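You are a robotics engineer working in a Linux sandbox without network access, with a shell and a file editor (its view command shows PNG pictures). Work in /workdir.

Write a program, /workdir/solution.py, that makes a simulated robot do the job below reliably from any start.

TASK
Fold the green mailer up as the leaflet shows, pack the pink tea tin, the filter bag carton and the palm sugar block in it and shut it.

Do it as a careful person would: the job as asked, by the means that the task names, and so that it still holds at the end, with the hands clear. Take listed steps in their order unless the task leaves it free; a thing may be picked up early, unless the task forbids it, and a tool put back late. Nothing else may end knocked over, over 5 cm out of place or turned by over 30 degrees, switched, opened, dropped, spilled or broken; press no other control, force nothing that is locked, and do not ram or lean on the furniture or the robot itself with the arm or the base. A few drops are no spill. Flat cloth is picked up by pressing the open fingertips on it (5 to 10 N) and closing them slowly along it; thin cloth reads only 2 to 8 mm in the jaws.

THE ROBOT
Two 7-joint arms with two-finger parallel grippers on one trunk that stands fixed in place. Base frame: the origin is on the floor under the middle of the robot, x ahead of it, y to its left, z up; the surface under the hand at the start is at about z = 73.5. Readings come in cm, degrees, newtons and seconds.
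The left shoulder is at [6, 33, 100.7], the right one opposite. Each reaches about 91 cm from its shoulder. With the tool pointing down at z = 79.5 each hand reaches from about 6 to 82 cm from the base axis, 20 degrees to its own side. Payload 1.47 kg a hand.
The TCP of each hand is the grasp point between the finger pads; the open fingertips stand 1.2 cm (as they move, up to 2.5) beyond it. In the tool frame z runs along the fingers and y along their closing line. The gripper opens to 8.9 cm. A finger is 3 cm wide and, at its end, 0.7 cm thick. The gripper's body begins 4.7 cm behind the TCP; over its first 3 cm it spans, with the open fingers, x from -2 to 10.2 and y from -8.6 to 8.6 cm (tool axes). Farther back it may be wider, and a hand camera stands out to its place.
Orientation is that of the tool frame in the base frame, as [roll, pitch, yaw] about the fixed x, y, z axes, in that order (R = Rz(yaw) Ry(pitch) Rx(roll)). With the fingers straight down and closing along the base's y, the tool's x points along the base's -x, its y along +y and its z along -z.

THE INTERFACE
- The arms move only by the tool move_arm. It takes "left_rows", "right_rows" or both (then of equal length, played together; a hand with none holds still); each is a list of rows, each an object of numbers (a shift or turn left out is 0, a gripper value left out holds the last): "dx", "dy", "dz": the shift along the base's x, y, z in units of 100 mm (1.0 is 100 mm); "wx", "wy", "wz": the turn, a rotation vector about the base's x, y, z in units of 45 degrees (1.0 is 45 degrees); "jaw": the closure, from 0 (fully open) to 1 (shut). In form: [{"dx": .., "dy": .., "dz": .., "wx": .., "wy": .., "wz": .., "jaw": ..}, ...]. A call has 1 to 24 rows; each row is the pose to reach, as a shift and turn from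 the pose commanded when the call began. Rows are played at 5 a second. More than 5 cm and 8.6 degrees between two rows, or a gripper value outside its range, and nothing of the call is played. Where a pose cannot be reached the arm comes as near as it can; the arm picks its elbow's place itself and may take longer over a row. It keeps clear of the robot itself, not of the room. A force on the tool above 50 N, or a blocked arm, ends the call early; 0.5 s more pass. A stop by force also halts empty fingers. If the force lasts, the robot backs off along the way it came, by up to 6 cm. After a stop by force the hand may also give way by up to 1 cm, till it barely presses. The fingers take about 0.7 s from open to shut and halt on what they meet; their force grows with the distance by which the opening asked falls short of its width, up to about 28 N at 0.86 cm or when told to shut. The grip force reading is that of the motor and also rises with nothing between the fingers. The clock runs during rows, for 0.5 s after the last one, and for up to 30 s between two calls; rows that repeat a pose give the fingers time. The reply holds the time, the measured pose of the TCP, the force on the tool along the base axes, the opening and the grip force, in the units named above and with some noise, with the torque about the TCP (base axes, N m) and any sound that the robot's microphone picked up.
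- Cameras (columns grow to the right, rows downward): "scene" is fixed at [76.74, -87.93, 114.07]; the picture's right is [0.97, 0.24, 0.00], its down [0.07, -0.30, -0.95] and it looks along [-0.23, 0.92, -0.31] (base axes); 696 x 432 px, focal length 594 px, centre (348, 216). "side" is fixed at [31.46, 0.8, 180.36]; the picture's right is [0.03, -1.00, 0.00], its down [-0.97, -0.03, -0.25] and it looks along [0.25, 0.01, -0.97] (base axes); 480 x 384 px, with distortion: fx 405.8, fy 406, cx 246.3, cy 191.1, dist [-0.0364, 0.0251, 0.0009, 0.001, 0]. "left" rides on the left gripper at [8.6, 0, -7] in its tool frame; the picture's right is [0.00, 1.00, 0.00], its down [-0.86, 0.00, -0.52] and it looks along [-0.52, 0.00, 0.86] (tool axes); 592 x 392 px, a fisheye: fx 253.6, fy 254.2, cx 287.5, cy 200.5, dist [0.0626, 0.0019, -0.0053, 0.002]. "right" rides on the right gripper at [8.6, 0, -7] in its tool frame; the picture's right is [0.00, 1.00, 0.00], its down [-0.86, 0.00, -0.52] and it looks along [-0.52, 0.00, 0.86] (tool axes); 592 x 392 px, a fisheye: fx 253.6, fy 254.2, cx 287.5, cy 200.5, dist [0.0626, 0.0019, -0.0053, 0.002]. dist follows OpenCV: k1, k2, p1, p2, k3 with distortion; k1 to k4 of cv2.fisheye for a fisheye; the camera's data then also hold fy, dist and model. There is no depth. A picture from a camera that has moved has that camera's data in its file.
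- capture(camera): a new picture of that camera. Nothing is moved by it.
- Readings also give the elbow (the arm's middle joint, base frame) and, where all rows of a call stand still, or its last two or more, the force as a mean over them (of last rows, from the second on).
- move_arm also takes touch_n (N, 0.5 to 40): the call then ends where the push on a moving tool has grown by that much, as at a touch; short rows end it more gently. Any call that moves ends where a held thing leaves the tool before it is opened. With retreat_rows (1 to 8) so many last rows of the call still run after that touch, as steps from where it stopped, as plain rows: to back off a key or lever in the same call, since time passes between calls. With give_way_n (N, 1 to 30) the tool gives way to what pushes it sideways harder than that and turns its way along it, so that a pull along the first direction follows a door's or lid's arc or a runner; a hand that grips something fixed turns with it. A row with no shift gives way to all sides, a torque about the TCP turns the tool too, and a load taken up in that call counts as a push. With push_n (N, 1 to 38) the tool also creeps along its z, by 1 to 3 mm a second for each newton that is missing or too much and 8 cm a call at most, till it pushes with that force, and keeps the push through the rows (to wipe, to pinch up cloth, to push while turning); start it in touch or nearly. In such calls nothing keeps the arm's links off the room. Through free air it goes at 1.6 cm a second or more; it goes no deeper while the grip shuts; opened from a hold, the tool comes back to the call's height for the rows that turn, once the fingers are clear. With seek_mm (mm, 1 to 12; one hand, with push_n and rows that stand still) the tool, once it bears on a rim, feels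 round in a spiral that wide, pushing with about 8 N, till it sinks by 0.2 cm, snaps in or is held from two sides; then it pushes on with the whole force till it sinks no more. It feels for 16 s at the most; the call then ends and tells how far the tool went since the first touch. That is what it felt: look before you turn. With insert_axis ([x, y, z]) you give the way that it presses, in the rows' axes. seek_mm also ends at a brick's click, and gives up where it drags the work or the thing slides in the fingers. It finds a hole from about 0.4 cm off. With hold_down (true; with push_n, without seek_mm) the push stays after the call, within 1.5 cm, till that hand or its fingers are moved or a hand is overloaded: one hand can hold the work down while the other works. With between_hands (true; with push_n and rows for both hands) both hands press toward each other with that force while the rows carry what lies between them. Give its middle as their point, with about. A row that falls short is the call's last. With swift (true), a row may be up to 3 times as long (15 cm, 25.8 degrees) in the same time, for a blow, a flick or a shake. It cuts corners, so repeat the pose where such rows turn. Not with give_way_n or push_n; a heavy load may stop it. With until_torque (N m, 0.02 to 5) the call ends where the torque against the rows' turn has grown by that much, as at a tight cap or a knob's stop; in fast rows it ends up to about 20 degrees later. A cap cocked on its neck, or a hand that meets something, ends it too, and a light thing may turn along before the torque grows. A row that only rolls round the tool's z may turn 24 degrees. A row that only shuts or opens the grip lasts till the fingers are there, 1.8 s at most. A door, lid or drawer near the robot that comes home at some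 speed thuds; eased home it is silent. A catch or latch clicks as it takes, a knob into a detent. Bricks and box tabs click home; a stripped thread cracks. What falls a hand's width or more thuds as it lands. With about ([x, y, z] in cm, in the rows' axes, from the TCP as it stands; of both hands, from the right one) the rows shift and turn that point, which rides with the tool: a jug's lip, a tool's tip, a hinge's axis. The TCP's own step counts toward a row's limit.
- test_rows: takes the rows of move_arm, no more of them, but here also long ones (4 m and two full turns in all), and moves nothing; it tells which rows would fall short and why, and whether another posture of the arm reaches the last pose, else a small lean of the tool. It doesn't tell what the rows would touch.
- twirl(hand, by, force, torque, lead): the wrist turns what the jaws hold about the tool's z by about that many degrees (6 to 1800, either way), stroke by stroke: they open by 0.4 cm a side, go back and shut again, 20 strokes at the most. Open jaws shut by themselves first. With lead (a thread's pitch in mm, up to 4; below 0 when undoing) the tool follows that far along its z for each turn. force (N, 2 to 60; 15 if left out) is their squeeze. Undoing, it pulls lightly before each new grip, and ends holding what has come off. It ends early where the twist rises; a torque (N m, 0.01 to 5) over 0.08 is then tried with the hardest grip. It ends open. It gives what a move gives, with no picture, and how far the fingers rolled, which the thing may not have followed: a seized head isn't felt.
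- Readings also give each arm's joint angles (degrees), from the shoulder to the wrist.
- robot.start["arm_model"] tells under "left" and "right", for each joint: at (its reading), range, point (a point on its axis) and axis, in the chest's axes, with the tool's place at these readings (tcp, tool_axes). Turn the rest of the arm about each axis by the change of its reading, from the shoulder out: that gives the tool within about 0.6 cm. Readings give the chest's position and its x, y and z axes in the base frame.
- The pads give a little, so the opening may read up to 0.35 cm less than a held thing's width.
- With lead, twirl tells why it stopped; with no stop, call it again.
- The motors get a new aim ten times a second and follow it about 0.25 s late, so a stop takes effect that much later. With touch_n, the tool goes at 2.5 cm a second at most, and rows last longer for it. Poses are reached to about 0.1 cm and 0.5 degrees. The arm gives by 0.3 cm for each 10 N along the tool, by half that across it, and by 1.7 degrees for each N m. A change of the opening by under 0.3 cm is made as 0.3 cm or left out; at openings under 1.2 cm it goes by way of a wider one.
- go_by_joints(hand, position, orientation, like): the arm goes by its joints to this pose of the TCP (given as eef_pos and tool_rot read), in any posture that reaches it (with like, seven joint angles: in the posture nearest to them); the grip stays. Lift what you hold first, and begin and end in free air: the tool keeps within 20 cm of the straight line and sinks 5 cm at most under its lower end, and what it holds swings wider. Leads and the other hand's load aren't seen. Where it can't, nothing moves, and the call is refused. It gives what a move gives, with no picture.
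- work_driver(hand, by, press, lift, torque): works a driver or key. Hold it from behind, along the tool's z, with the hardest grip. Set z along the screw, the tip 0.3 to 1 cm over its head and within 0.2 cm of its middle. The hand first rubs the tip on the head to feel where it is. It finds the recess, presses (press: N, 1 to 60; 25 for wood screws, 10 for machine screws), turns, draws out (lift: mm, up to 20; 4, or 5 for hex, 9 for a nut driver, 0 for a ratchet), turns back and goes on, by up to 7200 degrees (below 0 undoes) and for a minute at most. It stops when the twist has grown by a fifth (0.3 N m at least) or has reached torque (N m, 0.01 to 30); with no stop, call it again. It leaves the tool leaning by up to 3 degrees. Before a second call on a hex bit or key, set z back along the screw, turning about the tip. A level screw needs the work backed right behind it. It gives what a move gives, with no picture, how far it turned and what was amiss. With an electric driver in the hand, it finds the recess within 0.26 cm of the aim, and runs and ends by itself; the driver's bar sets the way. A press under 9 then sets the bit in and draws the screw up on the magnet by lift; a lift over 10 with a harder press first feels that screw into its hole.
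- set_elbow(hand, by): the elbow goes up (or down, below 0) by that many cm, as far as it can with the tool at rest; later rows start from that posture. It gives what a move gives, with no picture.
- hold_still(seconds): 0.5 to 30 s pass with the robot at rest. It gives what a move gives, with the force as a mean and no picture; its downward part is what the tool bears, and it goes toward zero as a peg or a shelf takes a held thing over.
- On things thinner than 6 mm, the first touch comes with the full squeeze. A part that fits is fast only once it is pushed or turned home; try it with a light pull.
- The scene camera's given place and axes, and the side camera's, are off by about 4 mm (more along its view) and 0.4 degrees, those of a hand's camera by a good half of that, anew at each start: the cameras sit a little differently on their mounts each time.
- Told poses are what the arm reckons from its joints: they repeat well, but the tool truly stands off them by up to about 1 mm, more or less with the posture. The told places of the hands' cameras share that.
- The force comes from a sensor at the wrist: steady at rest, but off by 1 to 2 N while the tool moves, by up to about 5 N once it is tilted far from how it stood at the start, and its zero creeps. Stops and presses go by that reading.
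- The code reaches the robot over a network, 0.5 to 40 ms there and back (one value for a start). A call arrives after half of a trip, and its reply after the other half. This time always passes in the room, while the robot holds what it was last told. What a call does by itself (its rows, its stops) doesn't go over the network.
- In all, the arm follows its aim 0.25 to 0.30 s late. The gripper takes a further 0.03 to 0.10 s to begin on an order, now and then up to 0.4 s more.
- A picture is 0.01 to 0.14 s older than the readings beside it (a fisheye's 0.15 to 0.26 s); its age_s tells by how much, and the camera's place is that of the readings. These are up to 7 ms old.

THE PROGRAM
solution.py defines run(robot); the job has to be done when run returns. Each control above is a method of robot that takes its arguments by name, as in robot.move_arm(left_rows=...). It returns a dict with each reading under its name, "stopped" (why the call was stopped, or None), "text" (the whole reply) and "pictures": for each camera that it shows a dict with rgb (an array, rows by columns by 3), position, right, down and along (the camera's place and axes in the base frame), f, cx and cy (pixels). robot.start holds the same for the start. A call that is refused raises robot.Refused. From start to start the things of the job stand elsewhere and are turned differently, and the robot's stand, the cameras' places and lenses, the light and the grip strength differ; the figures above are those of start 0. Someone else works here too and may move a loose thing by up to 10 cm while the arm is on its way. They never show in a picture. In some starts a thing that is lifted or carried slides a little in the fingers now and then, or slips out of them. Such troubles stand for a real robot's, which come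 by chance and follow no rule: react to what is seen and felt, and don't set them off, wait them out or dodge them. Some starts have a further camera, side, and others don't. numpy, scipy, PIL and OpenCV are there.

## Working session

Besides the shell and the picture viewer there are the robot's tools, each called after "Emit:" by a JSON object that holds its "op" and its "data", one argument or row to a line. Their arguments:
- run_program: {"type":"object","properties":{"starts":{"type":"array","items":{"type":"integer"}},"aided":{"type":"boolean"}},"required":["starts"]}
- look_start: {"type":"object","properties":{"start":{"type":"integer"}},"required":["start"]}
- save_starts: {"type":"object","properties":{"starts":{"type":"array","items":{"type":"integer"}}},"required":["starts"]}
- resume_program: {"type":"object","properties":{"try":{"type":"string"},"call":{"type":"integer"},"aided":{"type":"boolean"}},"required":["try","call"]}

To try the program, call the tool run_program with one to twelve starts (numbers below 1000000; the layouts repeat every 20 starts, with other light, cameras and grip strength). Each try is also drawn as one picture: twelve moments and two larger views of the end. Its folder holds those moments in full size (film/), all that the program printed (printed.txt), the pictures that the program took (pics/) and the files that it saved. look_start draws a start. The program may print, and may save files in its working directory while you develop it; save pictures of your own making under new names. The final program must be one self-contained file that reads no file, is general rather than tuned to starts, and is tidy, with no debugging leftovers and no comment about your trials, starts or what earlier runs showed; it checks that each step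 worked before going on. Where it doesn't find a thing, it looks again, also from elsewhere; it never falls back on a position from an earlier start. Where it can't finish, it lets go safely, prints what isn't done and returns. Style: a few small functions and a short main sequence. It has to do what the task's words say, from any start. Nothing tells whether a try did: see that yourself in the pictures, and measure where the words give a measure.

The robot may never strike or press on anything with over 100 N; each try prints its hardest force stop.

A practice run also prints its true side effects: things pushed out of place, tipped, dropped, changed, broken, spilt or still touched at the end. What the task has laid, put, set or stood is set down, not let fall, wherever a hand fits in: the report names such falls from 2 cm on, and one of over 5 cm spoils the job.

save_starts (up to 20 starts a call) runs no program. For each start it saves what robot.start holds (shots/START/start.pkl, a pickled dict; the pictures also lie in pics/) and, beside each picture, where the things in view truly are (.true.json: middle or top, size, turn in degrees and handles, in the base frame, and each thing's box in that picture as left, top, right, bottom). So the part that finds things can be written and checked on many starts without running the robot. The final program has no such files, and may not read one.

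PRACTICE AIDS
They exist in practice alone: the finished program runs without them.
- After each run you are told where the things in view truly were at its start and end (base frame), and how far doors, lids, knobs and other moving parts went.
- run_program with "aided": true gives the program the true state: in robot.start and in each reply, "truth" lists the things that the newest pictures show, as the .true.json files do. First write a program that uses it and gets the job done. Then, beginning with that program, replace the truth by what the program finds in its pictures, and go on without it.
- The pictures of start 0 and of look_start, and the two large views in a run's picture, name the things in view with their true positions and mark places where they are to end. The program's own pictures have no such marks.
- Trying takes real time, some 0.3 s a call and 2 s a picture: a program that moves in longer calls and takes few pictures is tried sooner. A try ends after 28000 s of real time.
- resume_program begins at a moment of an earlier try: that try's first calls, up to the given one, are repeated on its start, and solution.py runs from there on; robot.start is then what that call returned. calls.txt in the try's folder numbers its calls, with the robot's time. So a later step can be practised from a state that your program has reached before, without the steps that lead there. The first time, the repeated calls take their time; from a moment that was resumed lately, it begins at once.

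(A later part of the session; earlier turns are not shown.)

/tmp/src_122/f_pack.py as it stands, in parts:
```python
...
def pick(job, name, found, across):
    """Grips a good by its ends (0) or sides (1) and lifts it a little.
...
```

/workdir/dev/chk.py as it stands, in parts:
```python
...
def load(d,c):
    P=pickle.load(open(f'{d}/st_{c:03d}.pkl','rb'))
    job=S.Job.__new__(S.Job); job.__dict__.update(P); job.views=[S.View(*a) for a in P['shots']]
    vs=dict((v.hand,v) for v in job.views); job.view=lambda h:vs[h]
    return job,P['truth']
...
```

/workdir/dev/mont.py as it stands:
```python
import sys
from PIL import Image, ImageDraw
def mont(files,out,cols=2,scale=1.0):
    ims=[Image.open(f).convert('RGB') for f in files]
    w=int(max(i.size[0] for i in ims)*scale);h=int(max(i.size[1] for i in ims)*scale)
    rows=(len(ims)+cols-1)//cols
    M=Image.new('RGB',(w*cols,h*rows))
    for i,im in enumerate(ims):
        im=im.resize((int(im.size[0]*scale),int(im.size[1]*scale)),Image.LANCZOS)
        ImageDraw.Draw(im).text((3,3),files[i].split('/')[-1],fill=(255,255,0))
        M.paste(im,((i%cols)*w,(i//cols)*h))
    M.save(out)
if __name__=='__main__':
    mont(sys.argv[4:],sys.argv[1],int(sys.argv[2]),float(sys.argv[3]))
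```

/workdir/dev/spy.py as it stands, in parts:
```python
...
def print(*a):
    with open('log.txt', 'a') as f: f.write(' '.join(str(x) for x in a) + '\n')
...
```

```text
truly, at the end (base frame, cm): green mailer middle [48.8, 17.2, 73.6], turned -90.0 degrees; pink tea tin middle [51.7, 16.0, 74.8], turned 91.0 degrees; filter bag carton middle [46.6, 15.8, 74.7], turned 91.0 degrees; palm sugar block middle [49.0, 22.5, 74.7], turned 180.0 degrees; green mailer right wall top middle [48.9, 8.2, 80.0], turned to 89.1 degrees (shut 90.0, open 0.0); green mailer left wall top middle [48.7, 26.3, 79.9], turned to 93.1 degrees (shut 90.0, open 0.0); green mailer right lid wing middle [48.9, 9.0, 77.4], turned to 89.0 degrees (shut 90.0, open 0.0); green mailer left lid wing middle [48.8, 25.5, 77.4], turned to 89.0 degrees (shut 90.0, open 0.0); green mailer right outer wall middle [48.9, 7.9, 76.8], turned to 89.6 degrees (shut 90.0, open 0.0); green mailer right inner wall middle [48.8, 8.6, 76.9], turned to 90.3 degrees (shut 90.0, open 0.0); green mailer left outer wall middle [48.7, 26.6, 76.8], turned to 89.6 degrees (shut 90.0, open 0.0); green mailer left front ear middle [45.4, 26.2, 76.7], turned to 89.5 degrees (shut 90.0, open 0.0); green mailer left inner wall middle [48.7, 25.9, 76.8], turned to 86.2 degrees (shut 90.0, open 0.0); green mailer lid middle [48.8, 17.2, 79.8], turned to 90.9 degrees (shut 90.0, open 0.0); green mailer left back ear middle [51.9, 26.3, 76.6], turned to 89.5 degrees (shut 90.0, open 0.0); green mailer tuck flap middle [43.2, 17.2, 76.8], turned to 88.7 degrees (shut 90.0, open 0.0)
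truly, parts that move: green mailer back wall turns from 90 (shut) to 0 (open) degrees: -0 at the start, -0 to 152.8 on the way, 90.8 at the end; green mailer front wall turns from 90 (shut) to 0 (open) degrees: 0 at the start, 0 to 153.5 on the way, 89.6 at the end; green mailer tuck flap turns from 90 (shut) to 0 (open) degrees: -0 at the start, -0 to 119.5 on the way, 88.7 at the end; green mailer left outer wall turns from 90 (shut) to 0 (open) degrees: -0 at the start, -0.9 to 90.4 on the way, 89.6 at the end; green mailer right outer wall turns from 90 (shut) to 0 (open) degrees: -0 at the start, -0 to 90.4 on the way, 89.6 at the end; green mailer left back ear turns from 90 (shut) to 0 (open) degrees: 0 at the start, -46.8 to 155.6 on the way, 89.5 at the end; green mailer left front ear turns from 90 (shut) to 0 (open) degrees: -0 at the start, -53.6 to 151.2 on the way, 89.5 at the end; green mailer right lid wing turns from 90 (shut) to 0 (open) degrees: 0 at the start, -1.7 to 149.6 on the way, 89 at the end
The mailer is folded, packed and shut.

start 236: the program ran to its end; ended at 740 s after 429 calls; force stops 0; side effects: none; picture: runs/122_start236/film.png
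truly, at the start (base frame, cm): green mailer middle [50.2, 12.3, 73.6], turned 1.0 degrees; pink tea tin middle [57.5, -29.0, 75.4], turned 13.0 degrees; green mailer inside top [50.2, 12.7, 73.8], turned 1.0 degrees; filter bag carton middle [56.1, -20.1, 75.3], turned 4.0 degrees; palm sugar block middle [54.7, -11.2, 75.3], turned 12.0 degrees; green mailer left back ear middle [38.4, 21.0, 73.6], turned to 0.0 degrees (shut 90.0, open 0.0); green mailer left outer wall middle [37.7, 12.0, 73.6], turned to -0.0 degrees (shut 90.0, open 0.0); green mailer back wall middle [50.0, 21.4, 73.6], turned to -0.0 degrees (shut 90.0, open 0.0); green mailer left wall top middle [34.2, 11.9, 73.6], turned to -0.0 degrees (shut 90.0, open 0.0); order board middle [56.1, -20.1, 73.9], turned 9.0 degrees; green mailer left lid wing middle [39.3, 30.1, 73.6], turned to 0.0 degrees (shut 90.0, open 0.0); green mailer left inner wall middle [30.8, 11.9, 73.6], turned to -0.0 degrees (shut 90.0, open 0.0); green mailer lid middle [49.8, 30.3, 73.6], turned to -0.0 degrees (shut 90.0, open 0.0); green mailer left front ear middle [38.8, 3.1, 73.6], turned to -0.0 degrees (shut 90.0, open 0.0); green mailer front wall middle [50.4, 3.3, 73.6], turned to 0.0 degrees (shut 90.0, open 0.0); green mailer right back ear middle [61.6, 21.5, 73.6], turned to 0.0 degrees (shut 90.0, open 0.0)
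truly, at the end (base frame, cm): green mailer middle [48.4, 17.4, 73.6], turned -90.0 degrees; pink tea tin middle [51.4, 16.1, 74.8], turned 91.0 degrees; green mailer inside top [48.8, 17.4, 73.8], turned -90.0 degrees; filter bag carton middle [46.2, 15.8, 74.7], turned 90.0 degrees; palm sugar block middle [48.7, 22.7, 74.7], turned 179.0 degrees; green mailer right wall top middle [48.4, 8.4, 80.0], turned to 89.2 degrees (shut 90.0, open 0.0); green mailer left wall top middle [48.4, 26.4, 79.9], turned to 92.0 degrees (shut 90.0, open 0.0); green mailer right lid wing middle [48.5, 9.2, 77.4], turned to 89.0 degrees (shut 90.0, open 0.0); green mailer left lid wing middle [48.4, 25.6, 77.4], turned to 90.1 degrees (shut 90.0, open 0.0); green mailer left outer wall middle [48.4, 26.7, 76.8], turned to 89.6 degrees (shut 90.0, open 0.0); green mailer left front ear middle [45.1, 26.4, 76.7], turned to 89.5 degrees (shut 90.0, open 0.0); green mailer right front ear middle [45.1, 8.4, 76.7], turned to 89.5 degrees (shut 90.0, open 0.0); green mailer right outer wall middle [48.4, 8.0, 76.8], turned to 89.6 degrees (shut 90.0, open 0.0); green mailer right inner wall middle [48.4, 8.8, 76.9], turned to 90.1 degrees (shut 90.0, open 0.0); green mailer left inner wall middle [48.4, 26.0, 76.8], turned to 87.3 degrees (shut 90.0, open 0.0); green mailer lid middle [48.4, 17.4, 79.8], turned to 90.7 degrees (shut 90.0, open 0.0)
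truly, parts that move: green mailer left back ear turns from 90 (shut) to 0 (open) degrees: 0 at the start, -49.3 to 156.4 on the way, 89.5 at the end; green mailer left outer wall turns from 90 (shut) to 0 (open) degrees: -0 at the start, -0.3 to 90.4 on the way, 89.6 at the end; green mailer back wall turns from 90 (shut) to 0 (open) degrees: -0 at the start, -0 to 153.5 on the way, 91.1 at the end; green mailer left wall top turns from 90 (shut) to 0 (open) degrees: -0 at the start, -0.5 to 98 on the way, 92 at the end; green mailer left lid wing turns from 90 (shut) to 0 (open) degrees: 0 at the start, 0 to 154.9 on the way, 90.1 at the end; green mailer left inner wall turns from 90 (shut) to 0 (open) degrees: -0 at the start, -0 to 109.3 on the way, 87.3 at the end; green mailer lid turns from 90 (shut) to 0 (open) degrees: -0 at the start, -25.6 to 90.7 on the way, 90.7 at the end; green mailer left front ear turns from 90 (shut) to 0 (open) degrees: -0 at the start, -44.4 to 151.3 on the way, 89.5 at the end
The mailer is folded, packed and shut.

start 237: the program ran to its end; ended at 770 s after 441 calls; force stops 0; side effects: none; picture: runs/122_start237/film.png
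truly, at the start (base frame, cm): green mailer middle [57.2, 8.1, 73.6], turned -132.0 degrees; pink tea tin middle [52.8, -23.8, 75.4], turned -101.0 degrees; green mailer inside top [57.5, 7.8, 73.8], turned -132.0 degrees; filter bag carton middle [61.5, -26.1, 75.3], turned -110.0 degrees; palm sugar block middle [70.2, -28.5, 75.3], turned -102.0 degrees; green mailer front wall middle [50.5, 14.1, 73.6], turned to 0.0 degrees (shut 90.0, open 0.0); green mailer right front ear middle [42.8, 5.5, 73.6], turned to -0.0 degrees (shut 90.0, open 0.0); green mailer right outer wall middle [48.8, -1.2, 73.6], turned to -0.0 degrees (shut 90.0, open 0.0); green mailer right wall top middle [46.5, -3.8, 73.6], turned to 0.0 degrees (shut 90.0, open 0.0); green mailer right inner wall middle [44.2, -6.3, 73.6], turned to 0.0 degrees (shut 90.0, open 0.0); green mailer left front ear middle [58.4, 22.7, 73.6], turned to -0.0 degrees (shut 90.0, open 0.0); order board middle [61.5, -26.1, 73.9], turned -105.0 degrees; green mailer left outer wall middle [65.6, 17.4, 73.6], turned to -0.0 degrees (shut 90.0, open 0.0); green mailer right back ear middle [56.0, -6.5, 73.6], turned to 0.0 degrees (shut 90.0, open 0.0); green mailer back wall middle [63.9, 2.0, 73.6], turned to -0.0 degrees (shut 90.0, open 0.0); green mailer left wall top middle [67.9, 19.9, 73.6], turned to 0.0 degrees (shut 90.0, open 0.0)
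truly, at the end (base frame, cm): green mailer middle [48.1, 15.4, 73.6], turned -89.0 degrees; pink tea tin middle [50.9, 14.3, 74.8], turned 91.0 degrees; green mailer inside top [48.5, 15.4, 73.8], turned -89.0 degrees; filter bag carton middle [45.8, 13.9, 74.7], turned 91.0 degrees; palm sugar block middle [48.2, 20.6, 74.7], turned 0.0 degrees; green mailer right wall top middle [48.2, 6.3, 79.9], turned to 92.5 degrees (shut 90.0, open 0.0); green mailer left wall top middle [47.9, 24.4, 79.9], turned to 92.0 degrees (shut 90.0, open 0.0); green mailer right lid wing middle [48.2, 7.1, 77.5], turned to 89.7 degrees (shut 90.0, open 0.0); green mailer left lid wing middle [48.0, 23.6, 77.5], turned to 89.1 degrees (shut 90.0, open 0.0); green mailer right outer wall middle [48.2, 6.0, 76.8], turned to 89.6 degrees (shut 90.0, open 0.0); green mailer right front ear middle [44.9, 6.3, 76.7], turned to 89.5 degrees (shut 90.0, open 0.0); green mailer right inner wall middle [48.2, 6.7, 76.8], turned to 86.8 degrees (shut 90.0, open 0.0); green mailer left outer wall middle [47.9, 24.7, 76.8], turned to 89.6 degrees (shut 90.0, open 0.0); green mailer left front ear middle [44.6, 24.3, 76.7], turned to 89.5 degrees (shut 90.0, open 0.0); green mailer left inner wall middle [47.9, 24.0, 76.8], turned to 87.4 degrees (shut 90.0, open 0.0); green mailer lid middle [48.1, 15.4, 79.8], turned to 90.5 degrees (shut 90.0, open 0.0)
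truly, parts that move: green mailer front wall turns from 90 (shut) to 0 (open) degrees: 0 at the start, 0 to 154 on the way, 89.3 at the end; green mailer right front ear turns from 90 (shut) to 0 (open) degrees: -0 at the start, -55.2 to 151.5 on the way, 89.5 at the end; green mailer right outer wall turns from 90 (shut) to 0 (open) degrees: -0 at the start, -0 to 90.4 on the way, 89.6 at the end; green mailer right wall top turns from 90 (shut) to 0 (open) degrees: 0 at the start, 0 to 98.1 on the way, 92.5 at the end; green mailer right inner wall turns from 90 (shut) to 0 (open) degrees: 0 at the start, 0 to 109.6 on the way, 86.8 at the end; green mailer left front ear turns from 90 (shut) to 0 (open) degrees: -0 at the start, -55.2 to 148.6 on the way, 89.5 at the end; green mailer left outer wall turns from 90 (shut) to 0 (open) degrees: -0 at the start, -0.3 to 90.4 on the way, 89.6 at the end; green mailer right back ear turns from 90 (shut) to 0 (open) degrees: 0 at the start, -51.3 to 160.6 on the way, 89.5 at the end
The mailer is folded, packed and shut.

start 238: the program ran to its end; ended at 725 s after 419 calls; force stops 0; side effects: none; picture: runs/122_start238/film.png
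truly, at the start (base frame, cm): green mailer middle [56.0, 22.9, 73.6], turned -58.0 degrees; pink tea tin middle [58.8, -12.5, 75.4], turned 141.0 degrees; green mailer inside top [56.4, 23.1, 73.8], turned -58.0 degrees; filter bag carton middle [52.7, -19.2, 75.3], turned 132.0 degrees; palm sugar block middle [46.7, -25.8, 75.3], turned 140.0 degrees; order board middle [52.7, -19.2, 73.9], turned 137.0 degrees; green mailer front wall middle [48.4, 18.1, 73.6], turned to 0.0 degrees (shut 90.0, open 0.0); green mailer left front ear middle [42.3, 28.1, 73.6], turned to -0.0 degrees (shut 90.0, open 0.0); green mailer left outer wall middle [49.4, 33.5, 73.6], turned to -0.0 degrees (shut 90.0, open 0.0); green mailer right front ear middle [54.6, 8.3, 73.6], turned to -0.0 degrees (shut 90.0, open 0.0); green mailer right outer wall middle [62.6, 12.3, 73.6], turned to -0.0 degrees (shut 90.0, open 0.0); green mailer left wall top middle [47.6, 36.5, 73.6], turned to 0.0 degrees (shut 90.0, open 0.0); green mailer back wall middle [63.7, 27.7, 73.6], turned to -0.0 degrees (shut 90.0, open 0.0); green mailer left back ear middle [57.5, 37.5, 73.6], turned to 0.0 degrees (shut 90.0, open 0.0); green mailer right wall top middle [64.4, 9.3, 73.6], turned to 0.0 degrees (shut 90.0, open 0.0); green mailer left inner wall middle [45.8, 39.4, 73.6], turned to 0.0 degrees (shut 90.0, open 0.0)
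truly, at the end (base frame, cm): green mailer middle [48.2, 17.3, 73.6], turned -89.0 degrees; pink tea tin middle [51.3, 16.3, 74.8], turned -89.0 degrees; filter bag carton middle [46.0, 15.9, 74.7], turned -89.0 degrees; palm sugar block middle [48.3, 22.8, 74.7], turned -180.0 degrees; green mailer right wall top middle [48.4, 8.3, 80.0], turned to 89.2 degrees (shut 90.0, open 0.0); green mailer left wall top middle [48.0, 26.4, 79.9], turned to 92.2 degrees (shut 90.0, open 0.0); green mailer right lid wing middle [48.4, 9.1, 77.4], turned to 89.0 degrees (shut 90.0, open 0.0); green mailer left lid wing middle [48.1, 25.5, 77.4], turned to 89.7 degrees (shut 90.0, open 0.0); green mailer right outer wall middle [48.4, 8.0, 76.8], turned to 89.6 degrees (shut 90.0, open 0.0); green mailer left outer wall middle [48.0, 26.7, 76.8], turned to 89.6 degrees (shut 90.0, open 0.0); green mailer left front ear middle [44.7, 26.3, 76.7], turned to 89.5 degrees (shut 90.0, open 0.0); green mailer right inner wall middle [48.4, 8.7, 76.9], turned to 90.1 degrees (shut 90.0, open 0.0); green mailer left inner wall middle [48.1, 26.0, 76.8], turned to 87.1 degrees (shut 90.0, open 0.0); green mailer lid middle [48.2, 17.3, 79.8], turned to 90.7 degrees (shut 90.0, open 0.0); green mailer right back ear middle [51.6, 8.4, 76.6], turned to 89.5 degrees (shut 90.0, open 0.0); green mailer left back ear middle [51.3, 26.4, 76.6], turned to 89.5 degrees (shut 90.0, open 0.0)
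truly, parts that move: green mailer front wall turns from 90 (shut) to 0 (open) degrees: 0 at the start, 0 to 152.4 on the way, 89.2 at the end; green mailer left front ear turns from 90 (shut) to 0 (open) degrees: -0 at the start, -49.4 to 151.1 on the way, 89.5 at the end; green mailer left outer wall turns from 90 (shut) to 0 (open) degrees: -0 at the start, -0 to 90.4 on the way, 89.6 at the end; green mailer right front ear turns from 90 (shut) to 0 (open) degrees: -0 at the start, -49.4 to 151 on the way, 89.5 at the end; green mailer right outer wall turns from 90 (shut) to 0 (open) degrees: -0 at the start, -0 to 90.4 on the way, 89.6 at the end; green mailer left wall top turns from 90 (shut) to 0 (open) degrees: 0 at the start, -0.5 to 99.1 on the way, 92.2 at the end; green mailer back wall turns from 90 (shut) to 0 (open) degrees: -0 at the start, -0 to 154.1 on the way, 91.2 at the end; green mailer left back ear turns from 90 (shut) to 0 (open) degrees: 0 at the start, -51.6 to 156.5 on the way, 89.5 at the end
The mailer is folded, packed and shut.

start 239: the program ran to its end; ended at 762 s after 433 calls; force stops 0; side effects: none; picture: runs/122_start239/film.png
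truly, at the start (base frame, cm): green mailer middle [41.4, 22.1, 73.6], turned -40.0 degrees; pink tea tin middle [62.0, -19.5, 75.4], turned -13.0 degrees; green mailer inside top [41.7, 22.4, 73.8], turned -40.0 degrees; filter bag carton middle [64.7, -10.9, 75.3], turned -22.0 degrees; palm sugar block middle [67.3, -2.3, 75.3], turned -14.0 degrees; green mailer front wall middle [35.7, 15.2, 73.6], turned to 0.0 degrees (shut 90.0, open 0.0); green mailer back wall middle [47.3, 29.0, 73.6], turned to -0.0 degrees (shut 90.0, open 0.0); green mailer left outer wall middle [31.8, 30.1, 73.6], turned to -0.0 degrees (shut 90.0, open 0.0); green mailer left front ear middle [26.8, 22.7, 73.6], turned to -0.0 degrees (shut 90.0, open 0.0); green mailer left back ear middle [38.2, 36.4, 73.6], turned to 0.0 degrees (shut 90.0, open 0.0); green mailer right outer wall middle [51.0, 14.1, 73.6], turned to -0.0 degrees (shut 90.0, open 0.0); green mailer left wall top middle [29.2, 32.3, 73.6], turned to -0.0 degrees (shut 90.0, open 0.0); green mailer right front ear middle [44.6, 7.8, 73.6], turned to -0.0 degrees (shut 90.0, open 0.0); green mailer right back ear middle [56.1, 21.5, 73.6], turned to 0.0 degrees (shut 90.0, open 0.0); order board middle [64.7, -10.9, 73.9], turned -17.0 degrees; green mailer left inner wall middle [26.5, 34.5, 73.6], turned to -0.0 degrees (shut 90.0, open 0.0)
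truly, at the end (base frame, cm): green mailer middle [48.4, 17.0, 73.6], turned -90.0 degrees; pink tea tin middle [51.3, 15.9, 74.8], turned 91.0 degrees; green mailer inside top [48.8, 17.0, 73.8], turned -90.0 degrees; filter bag carton middle [46.3, 15.7, 74.7], turned 92.0 degrees; palm sugar block middle [48.9, 22.2, 74.7], turned 179.0 degrees; green mailer right wall top middle [48.4, 8.0, 80.0], turned to 89.3 degrees (shut 90.0, open 0.0); green mailer left wall top middle [48.3, 26.1, 79.9], turned to 91.7 degrees (shut 90.0, open 0.0); green mailer right lid wing middle [48.5, 8.8, 77.4], turned to 89.0 degrees (shut 90.0, open 0.0); green mailer left lid wing middle [48.4, 25.2, 77.4], turned to 89.7 degrees (shut 90.0, open 0.0); green mailer right outer wall middle [48.4, 7.7, 76.8], turned to 89.6 degrees (shut 90.0, open 0.0); green mailer right front ear middle [45.1, 8.0, 76.7], turned to 89.5 degrees (shut 90.0, open 0.0); green mailer left outer wall middle [48.3, 26.4, 76.8], turned to 89.6 degrees (shut 90.0, open 0.0); green mailer right inner wall middle [48.4, 8.4, 76.9], turned to 90.0 degrees (shut 90.0, open 0.0); green mailer left front ear middle [45.0, 26.0, 76.7], turned to 89.5 degrees (shut 90.0, open 0.0); green mailer left inner wall middle [48.3, 25.7, 76.8], turned to 87.7 degrees (shut 90.0, open 0.0); green mailer lid middle [48.4, 17.0, 79.7], turned to 91.2 degrees (shut 90.0, open 0.0)
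truly, parts that move: green mailer front wall turns from 90 (shut) to 0 (open) degrees: 0 at the start, 0 to 152 on the way, 89.5 at the end; green mailer back wall turns from 90 (shut) to 0 (open) degrees: -0 at the start, -0 to 153.3 on the way, 90.9 at the end; green mailer left outer wall turns from 90 (shut) to 0 (open) degrees: -0 at the start, -1 to 90.4 on the way, 89.6 at the end; green mailer left front ear turns from 90 (shut) to 0 (open) degrees: -0 at the start, -47.9 to 151.7 on the way, 89.5 at the end; green mailer left back ear turns from 90 (shut) to 0 (open) degrees: 0 at the start, -48.6 to 153.9 on the way, 89.5 at the end; green mailer right outer wall turns from 90 (shut) to 0 (open) degrees: -0 at the start, -0 to 90.4 on the way, 89.6 at the end; green mailer left wall top turns from 90 (shut) to 0 (open) degrees: -0 at the start, -0.6 to 98.8 on the way, 91.7 at the end; green mailer right front ear turns from 90 (shut) to 0 (open) degrees: -0 at the start, -47.9 to 150.4 on the way, 89.5 at the end
The mailer is folded, packed and shut.
```

```bash
cd /workdir; grep -h -o "stopped in row [0-9]* ([a-z]* hand): the force on the tool passed its limit at [0-9]* N" runs/*/printed.txt | sort | uniq -c; grep "passed its limit\|stopped in row" runs/{8,9,10,11,12}*/log.txt 2>/dev/null | cut -c1-230 | tail -30
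```

```text
      2 stopped in row 8 (right hand): the force on the tool passed its limit at 50 N
runs/100_start118/log.txt:   TROUBLE 69 stopped in row 18 (left hand): the force on the tool passed its limit at 50 N (the readings are < raise_front:738
runs/100_start118/log.txt:raise_front: a move fell short: stopped in row 18 (left hand): the force on the tool passed its limit at 50 N (the readings are from after the stop); the commanded pose is now the measured one
runs/100_start119/log.txt:   ! 253 move_arm stopped in row 1 (right hand): the held thing left the tool; the commanded pose is now the measured one
runs/106_start122/log.txt:   ! 213 move_arm stopped in row 4 (right hand): the held thing left the tool; the commanded pose is now the measured one
runs/106_start125/log.txt:   ! 243 move_arm stopped in row 13 (right hand): the held thing left the tool; the commanded pose is now the measured one
runs/106_start129/log.txt:   ! 273 move_arm stopped in row 1 (right hand): the held thing left the tool; the commanded pose is now the measured one
runs/106_start129/log.txt:   ! 346 move_arm stopped in row 5 (right hand): the held thing left the tool; the commanded pose is now the measured one
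runs/106_start129/log.txt:   ! 442 move_arm stopped in row 5 (right hand): the held thing left the tool; the commanded pose is now the measured one
runs/107_start129/log.txt:   TROUBLE 652 stopped in row 1 (right hand): the force on the tool passed its limit at 50 N (the readings are <
runs/117_start216/log.txt:stopped in row 5 (right hand): the force on the tool passed its limit at 50 N (the readings are from after the stop); the command
runs/118_start218/log.txt:stopped in row 8 (right hand): the force on the tool passed its limit at 50 N (the readings are from after the stop); the com
```

View /workdir/runs/122_start230/film.png

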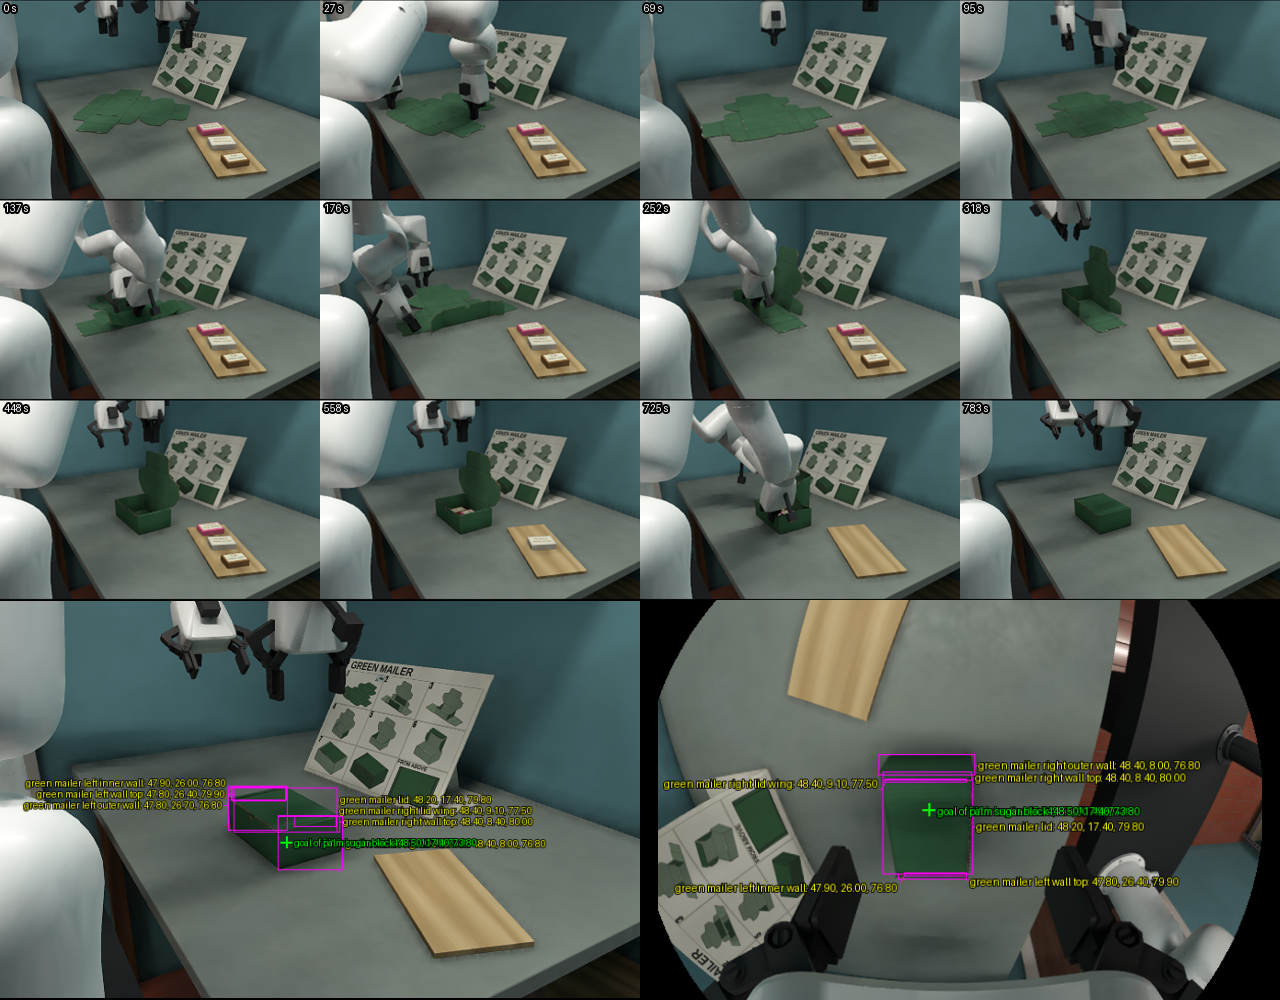

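```bash
cd /workdir; python3 - <<'E'
import json,glob
fs=sorted(glob.glob('runs/122_start230/pics/*.json'))
o=[]
for f in fs:
    p=json.load(open(f)); n=f.split('/')[-1][:-5]
    if 215<int(n[:3])<420: o.append(f"{n[:5]}:{p['position'][0]:.0f},{p['position'][1]:.0f},{p['position'][2]:.0f}")
print(' '.join(o))
E
cat dev/pv.py; cat src/b_see.py
```

```text
219_l:42,47,82 220_r:46,8,90 240_l:50,43,121 241_r:50,-29,121 244_l:41,25,92 245_r:50,-29,121 251_l:50,42,120 252_r:50,-29,121 255_l:50,42,120 256_r:50,-29,121 260_l:41,25,92 261_r:50,-29,121 268_l:46,43,111 269_r:42,13,111 273_r:59,-18,111 276_r:52,-19,98 278_r:47,-18,88 284_l:46,45,102 285_r:37,-3,95 288_l:46,45,102 289_r:40,20,91 296_l:46,45,102 297_r:42,14,110 305_l:46,45,102 306_r:42,13,110 310_l:46,44,110 311_r:42,13,111 314_r:59,-18,111 317_r:63,-0,96 319_r:64,4,88 326_l:46,45,102 327_r:37,-3,94 329_l:46,45,102 330_r:40,16,90 337_l:46,45,102 338_r:42,14,109 346_l:46,45,102 347_r:42,13,110 354_l:46,45,102 355_r:42,13,110 359_l:46,43,110 360_r:42,13,111 363_r:59,-18,111 367_r:60,-9,98 369_r:62,-5,88 375_l:46,45,102 376_r:38,-3,94 378_l:46,45,102 379_r:38,15,90 386_l:46,45,102 387_r:42,13,109 392_l:46,44,110 393_r:42,13,110 396_l:46,45,102 397_r:42,13,109 404_l:46,45,102 405_r:42,13,110 408_l:46,45,102 409_r:42,13,110 411_l:46,45,102 412_r:42,13,110 416_l:41,33,110 417_r:52,-5,111
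"""python3 dev/pv.py COLS SCALE RUN:CALL .. : montage of the pictures of capture calls -> /tmp/m.png"""
import sys,glob
sys.path.insert(0,'/workdir/dev')
from mont import mont
def picture_of(d,c):
    caps=[int(l.split()[0]) for l in open(f'/workdir/runs/{d}/calls.txt') if 'capture' in l]
    fs=sorted(glob.glob(f'/workdir/runs/{d}/pics/*.png'),key=lambda f:int(f.split('/')[-1].split('_')[0]))
    fs=[f for f in fs if not f.split('/')[-1].startswith('000')]
    return fs[caps.index(c)-len(caps)]
if __name__=='__main__':
    fs=[]
    for a in sys.argv[3:]:
        d,cs=a.split(':'); fs+=[picture_of(d,int(c)) for c in cs.split(',')]
    mont(fs,'/tmp/m.png',int(sys.argv[1]),float(sys.argv[2]))
# ---------------------------------------------------------------- seeing

def table_colour(picture):
    """The colour in which a camera shows the grey table."""
    rgb = cv2.GaussianBlur(picture['rgb'].astype(np.float32), (0, 0), 0.8) + 4
    tint = np.log(rgb[..., 1:2] / rgb[..., ::2])
    dull = (np.abs(tint - 0.05).max(-1) < 0.2) & (rgb[..., 1] > 50)
    return np.median(rgb[dull & (np.abs(tint - np.median(tint[dull], 0)).max(-1) < 0.06)], 0)


class View:
    """A hand camera's picture, as maps of how well each pixel fits a colour."""

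    def __init__(self, hand, picture, table, fingers):
        self.hand = hand
        self.eye = np.array(picture['position'], float)
        self.axes = np.array([picture['right'], picture['down'], picture['along']], float)
        self.focal, self.centre = np.array([picture['f'], picture['fy']]), np.array([picture['cx'], picture['cy']])
        self.lens = np.r_[picture['dist'][::-1], 1]
        red, green, blue = np.moveaxis((cv2.GaussianBlur(picture['rgb'].astype(np.float32), (0, 0), 0.8) + 4) / table, -1, 0)
        over_red, over_blue = np.log(green / red), np.log(green / blue)
        rows, columns = (np.indices(red.shape) - self.centre[::-1, None, None]) / self.focal[0]
        hidden = (rows > 0.6) | (np.hypot(rows, columns) > 1.12)
        hidden |= filled([cv2.convexHull(self.pixels(finger, np.zeros(6)).astype(np.float32)) for finger in fingers], red.shape) > 0
        self.green = np.where(hidden, np.nan, np.minimum(over_red / 0.37, over_blue / 0.24).clip(0, 1))
        cut_edge = cv2.morphologyEx((over_blue / 0.24).clip(0, 1) * (green > 0.15), cv2.MORPH_TOPHAT, np.ones((11, 11)))
        self.card = np.maximum(self.green, np.minimum(cut_edge, cv2.dilate(np.nan_to_num(self.green), np.ones((11, 11)))))
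        self.card = np.where(hidden, np.nan, cv2.morphologyEx(np.nan_to_num(self.card), cv2.MORPH_CLOSE, np.ones((3, 3))))
        self.cover = np.nan_to_num(self.green - 0.45)
        tint = np.maximum(np.maximum(over_blue, 0) + np.maximum(-over_red, 0), over_red - 0.2)
        self.white = np.where(hidden, np.nan, (0.5 * np.log(np.minimum(green, blue)) - 2 * tint).clip(-2, 1))
        self.bright = np.where(hidden, np.nan, np.log(green).clip(-2, 2))
        self.pink = np.minimum(-over_red / 0.6, -over_blue / 0.25).clip(0, 1)
        self.wood = np.minimum(-over_red / 0.2, (over_blue + 0.3 * over_red) / 0.15).clip(0, 1)
        self.grey = np.minimum((green - 0.2) / 0.3, (0.25 - np.hypot(over_red, over_blue)) / 0.2).clip(0, 1)

    def pixels(self, points, mount):
        """Where points appear; mount is the shift and turn by which the camera sits off its told place."""
        ray = (points - self.eye) @ self.axes.T - mount[:3]
        ray = ray + np.cross(np.radians(mount[3:]), ray)
        aside = np.hypot(ray[..., 0], ray[..., 1]) + 1e-9
        angle = np.minimum(np.arctan2(aside, ray[..., 2]), 1.5)
        return self.centre + self.focal * ray[..., :2] * (angle * np.polyval(self.lens, angle ** 2) / aside)[..., None]


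def sample(image, pixels, outside=0.0):
    return cv2.remap(image, pixels.astype(np.float32), None, cv2.INTER_LINEAR, borderValue=outside)


def filled(outlines, shape, fine=1):
    """The share of each pixel that lies within any of the outlines."""
    mask = np.zeros(np.multiply(shape, fine), np.uint8)
    for outline in outlines:
        cv2.fillPoly(mask, [np.round(((outline + 0.5) * fine - 0.5) * 16).astype(np.int32)], 255, shift=4)
    return cv2.resize(mask, shape[::-1], interpolation=cv2.INTER_AREA) / np.float32(255)


def plan_grid(centre, reach, cell, z):
    steps = np.arange(-reach, reach + cell / 2, cell)
    return np.dstack([*np.meshgrid(centre[0] + steps, centre[1] + steps), np.full((len(steps),) * 2, z)])


def rough_frame(views, state, reach, yaws):
    """The frame within reach of the given one in which the mailer covers the most green."""
    frame, cell, half, found = state['frame'], 0.5, 50, []
    plans = [sample(view.cover, view.pixels(plan_grid(frame, half + reach, cell, frame[3]), state[view.hand]))
             for view in views]
    for yaw in frame[2] + np.array(yaws):
        score = 0
        for view, plan in zip(views, plans):
            shadows = [view.eye[:2] + (face - view.eye)[:, :2] * (view.eye[2] - frame[3]) / np.maximum(view.eye[2] - face[:, 2:], 1)
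                       for face in mailer({**state, 'frame': [*frame[:2], yaw, frame[3]]}, view.eye)]
            score = score + cv2.matchTemplate(plan, filled([(s - frame[:2] + half) / cell for s in shadows], (201, 201)), cv2.TM_CCORR)
        _, best, _, at = cv2.minMaxLoc(score)
        found.append((best, *(frame[:2] + np.array(at) * cell - reach), yaw, frame[3]))
    return np.array(max(found)[1:])


def coverage(views, state):
    """How well the mailer's silhouette covers the green and spares the rest."""
    return sum((view.cover * filled([view.pixels(face, state[view.hand]) for face in mailer(state, view.eye)], view.cover.shape)).sum()
               for view in views)


def outline_edges(image, outlines, reach):
    """For the visible points of the silhouette: their index, outward normal, weight, and how far out the colour ends (or nan)."""
    pixels, normal = np.vstack(outlines), np.vstack([outward(outline) for outline in outlines])
    spacing = np.linalg.norm(normal, axis=1) + 1e-9
    normal = normal / spacing[:, None]
    across = sample(filled(outlines, image.shape, 4) + 0 * image, pixels[:, None] + normal[:, None] * np.arange(-2.5, 3)[:, None], np.nan)
    drawn = across.sum(1) - 3
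    index = np.flatnonzero((across[:, 0] - across[:, -1] > 0.9) & (drawn < 1))
    steps = np.arange(-reach - 2, reach + 2.1, 0.25)
    profile = sample(image, pixels[:, None] + normal[:, None] * steps[:, None], np.nan)[index]
    drop = np.nan_to_num(np.minimum(profile[:, :-16], profile[:, 4:-12]) - np.maximum(profile[:, 12:-4], profile[:, 16:]))
    slope = np.nan_to_num(profile[:, 5:-11] - profile[:, 11:-5]) * (drop > 0.25) * (1 - 0.3 * np.abs(steps[8:-8]) / reach)
    offset = np.where(slope.max(1) > 0.15, steps[8:-8][slope.argmax(1)] - drawn[index], np.nan)
    return index, normal[index], np.minimum(spacing[index] / 5, 1), offset


def fit(views, colour, shape, state, spread, reaches=(14, 10, 7, 5, 3, 3, 3)):
    """Refines those entries of the state (frame, folds, camera mounts) whose spread is given, so that the shape meets the edges of the colour.

    Returns the new state and the share of the silhouette at which an edge is seen.
    """
    cuts = np.cumsum([np.size(s) for s in spread.values()])

    def changed(x):
        return {**state, **{key: state.get(key, 0) + (part * s).reshape(np.shape(s))
                            for (key, s), part in zip(spread.items(), np.split(x, cuts))}}

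    def outlines(view, now):
        faces = shape(now, view.eye)
        return np.split(view.pixels(np.vstack(faces), now[view.hand]), np.cumsum([len(f) for f in faces])[:-1])

    x, unit = np.zeros(cuts[-1]), np.eye(cuts[-1])
    for reach in reaches:
        matrix, pull, hits, total = unit.copy(), -x, 0, 5
        for view in views:
            drawn = outlines(view, changed(x))
            index, normal, weight, offset = outline_edges(getattr(view, colour), drawn, reach)
            slopes = np.array([((np.vstack(outlines(view, changed(x + 0.01 * e))) - np.vstack(drawn))[index] * normal).sum(1) / 0.01 for e in unit])
            weighted = slopes * np.nan_to_num(0.3 * weight / (1 + (3 * offset / reach) ** 2))
            matrix, pull = matrix + weighted @ slopes.T, pull + weighted @ np.nan_to_num(offset)
            hits, total = hits + weight @ (np.abs(offset) < 2.5), total + weight.sum()
        x = x + np.linalg.solve(matrix, pull)
    return changed(x), hits / total


def blobs(mask, grid, least):
    """The patches of at least that area in a plan, as (area, corners of the convex hull), largest first."""
    contours, _ = cv2.findContours(mask.astype(np.uint8), cv2.RETR_LIST, cv2.CHAIN_APPROX_SIMPLE)
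    hulls = [grid[hull[:, 0, 1], hull[:, 0, 0], :2].astype(np.float32) for hull in map(cv2.convexHull, contours)]
    return sorted([(cv2.contourArea(hull), hull) for hull in hulls if cv2.contourArea(hull) >= least], key=lambda blob: -blob[0])


def map_table(views, state):
    """The x of the table's near edge and of the leaflet, the y at which the board ends, the board's middle and a free spot near it."""
    frame = state['frame']
    grid = plan_grid((60, 5), 55, 0.5, frame[3])
    x, y = grid[..., 0], grid[..., 1]
    plans = {name: np.max([cv2.blur(np.nan_to_num(sample(getattr(view, name), view.pixels(grid, state[view.hand]))), (3, 3)) for view in views], 0) > 0.6
             for name in ('grey', 'green', 'wood')}
    bare = ((plans['grey'] | plans['green'] | plans['wood'])[np.abs(y[:, 0] - 10) < 35].mean(0) < 0.6) & (x[0] < frame[0])
    near = x[0, bare].max(initial=15)
    blank = filled([(face[:, :2] - grid[0, 0, :2]) / 0.5 for face in mailer(state, views[0].eye)], x.shape)
    pictures = blobs(plans['green'] & (cv2.dilate(blank, np.ones((9, 9))) == 0) & (x > frame[0]) & (y > -15), grid, 8)
    boards = blobs(plans['wood'] & (x > near) & (np.abs(y) < 45), grid, 80)
    if boards:
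        far, board = min([hull[:, 0].min() - 3 for _, hull in pictures], default=110), boards[0][1]
        free = (plans['grey'] | plans['green']) & (filled([(board - grid[0, 0, :2]) / 0.5], x.shape) == 0) & (x > near) & (x < far) & (y < 0) & (y > -49)
        merit = cv2.distanceTransform(np.uint8(free), cv2.DIST_L2, 5).clip(0, 18) - 0.2 * np.hypot(x - 50, y + 20) - 20 * (x > 65)
        return dict(near=near, far=far, board=board[:, 1].max(), middle=np.array(cv2.minAreaRect(board)[0]), spare=grid[merit == merit.max()][0, :2])


def match_good(view, mounts, good, colour, around, reach):
    """How well a good is matched by one of its colours, within reach of a frame and at that frame's height; and where."""
    (*sides, depth), height, cell, found = good['looks'][colour], good['size'][2], 0.2, []
    pixels = view.pixels(plan_grid(around, reach + 5, cell, around[3] + height), mounts[view.hand])
    plan, pink = np.nan_to_num(sample(getattr(view, colour), pixels)), sample(view.pink, pixels)
    for yaw in range(0, 180, 6):
        outside = (np.abs(turned(plan_grid((0, 0), 5, cell, 0), -yaw)) - np.divide(sides, 2)).max(-1)
        inside, rim, band = (np.float32(zone / zone.sum()) for zone in (outside < 0, np.abs(outside - 0.25) < 0.25, np.abs(outside) < 0.6))
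        mean, square = (cv2.matchTemplate(image, (inside + rim) / 2, cv2.TM_CCORR) for image in (plan, plan ** 2))
        score = cv2.matchTemplate(plan, (inside - rim) / 2, cv2.TM_CCORR) / np.sqrt(square - mean ** 2 + 0.01)
        edged_pink = (6 * cv2.matchTemplate(pink, band, cv2.TM_CCORR) - 1).clip(0, 1)
        _, best, _, at = cv2.minMaxLoc(score - np.abs(edged_pink - ('pink' in good['looks'])) / 2)
        found.append((best, *(around[:2] + np.array(at) * cell - reach), yaw, around[3]))
    outline = dense(np.array([(1, 1), (-1, 1), (-1, -1), (1, -1)]) * sides / 2, 0.3)
    faces = [np.c_[outline, np.full(len(outline), z)] for z in {height, height - depth}]
    now, share = fit([view], colour, lambda now, eye: [placed(face, now['frame']) for face in faces],
                     {**mounts, 'frame': np.array(max(found)[1:])}, {'frame': np.array([1, 1, 10, 0.3])}, reaches=(6, 4, 3, 3))
    return max(found)[0] + share, np.r_[now['frame'][:3], around[3]]


def find_good(view, mounts, good, around, reach, heights=(0, BOARD, BOARD + 2), least=1.42):
    """The frame of a good that lies within reach of a point, at one of the heights over the table, or None."""
    for colour in good['looks']:
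        score, frame = max((match_good(view, mounts, good, colour, np.r_[around[:2], 0, TABLE + z], reach) for z in heights), key=lambda match: match[0])
        if score > least:
            return frame
```

```bash
cd /workdir; python3 - <<'E'
import sys; sys.path.insert(0,'dev')
from mont import mont
d='runs/122_start230/pics/'
mont([d+n+'.png' for n in ('240_left','244_left','245_right','255_left','260_left','261_right')],'/tmp/m.png',3,0.8)
E
```

```text
(no output)
```

View /tmp/m.png

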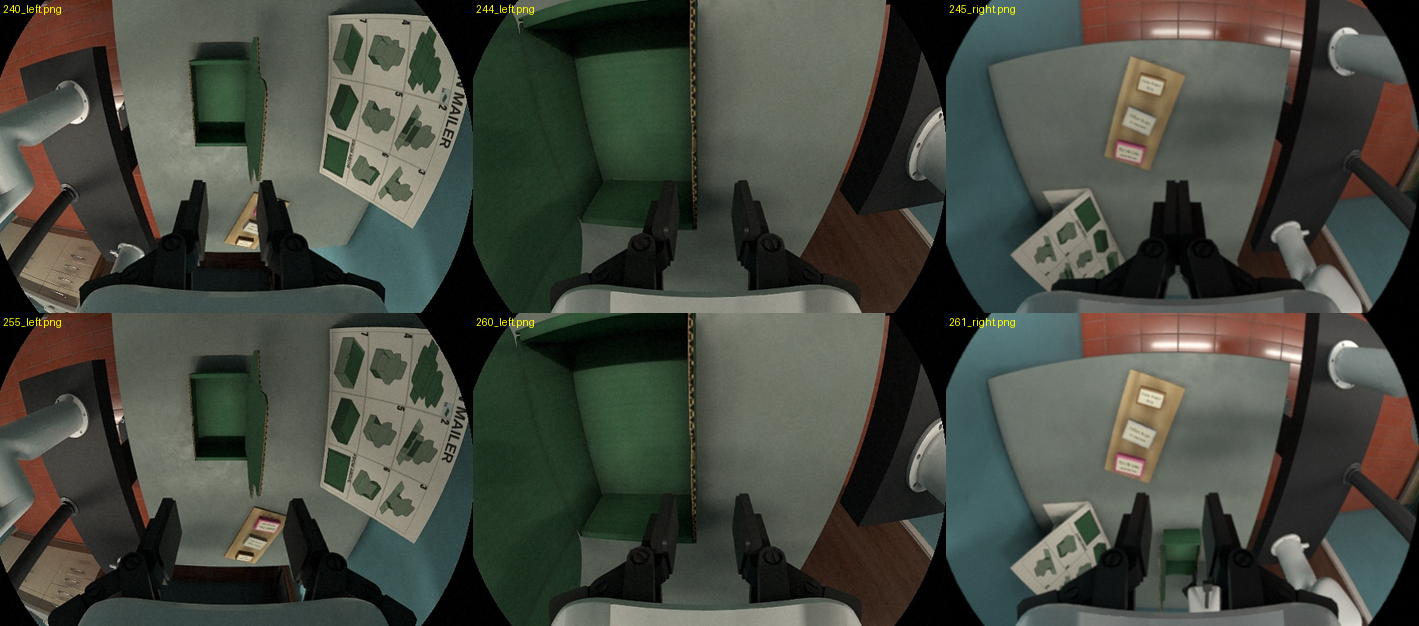

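```bash
cd /workdir; python3 - <<'E'
import json,glob,sys
sys.path.insert(0,'dev')
from mont import mont
fs=sorted(glob.glob('runs/122_start233/pics/*right.json'))
o=[];pick=[]
for f in fs:
    p=json.load(open(f)); n=f.split('/')[-1][:-5]
    if 200<int(n[:3])<360:
        o.append(f"{n[:3]}:{p['position'][0]:.0f},{p['position'][1]:.0f},{p['position'][2]:.0f}")
        if p['position'][1]<5 and p['position'][2]<115: pick.append(f[:-4]+'png')
print(' '.join(o)); mont(pick[:16],'/tmp/m.png',4,0.6)
E
```

```text
208:46,-8,90 228:43,12,111 231:57,-32,111 235:48,-28,98 237:45,-24,88 244:53,-29,98 246:59,-26,90 265:50,-29,120 269:43,12,110 272:57,-32,110 275:51,-27,96 278:48,-24,88 285:56,-28,96 287:59,-26,90 304:58,-37,120 308:43,12,110 312:57,-32,110 315:45,-15,96 317:49,-13,88 325:37,-5,94 328:40,18,91 337:43,12,110 345:44,12,110 354:44,12,110 359:43,12,111
```

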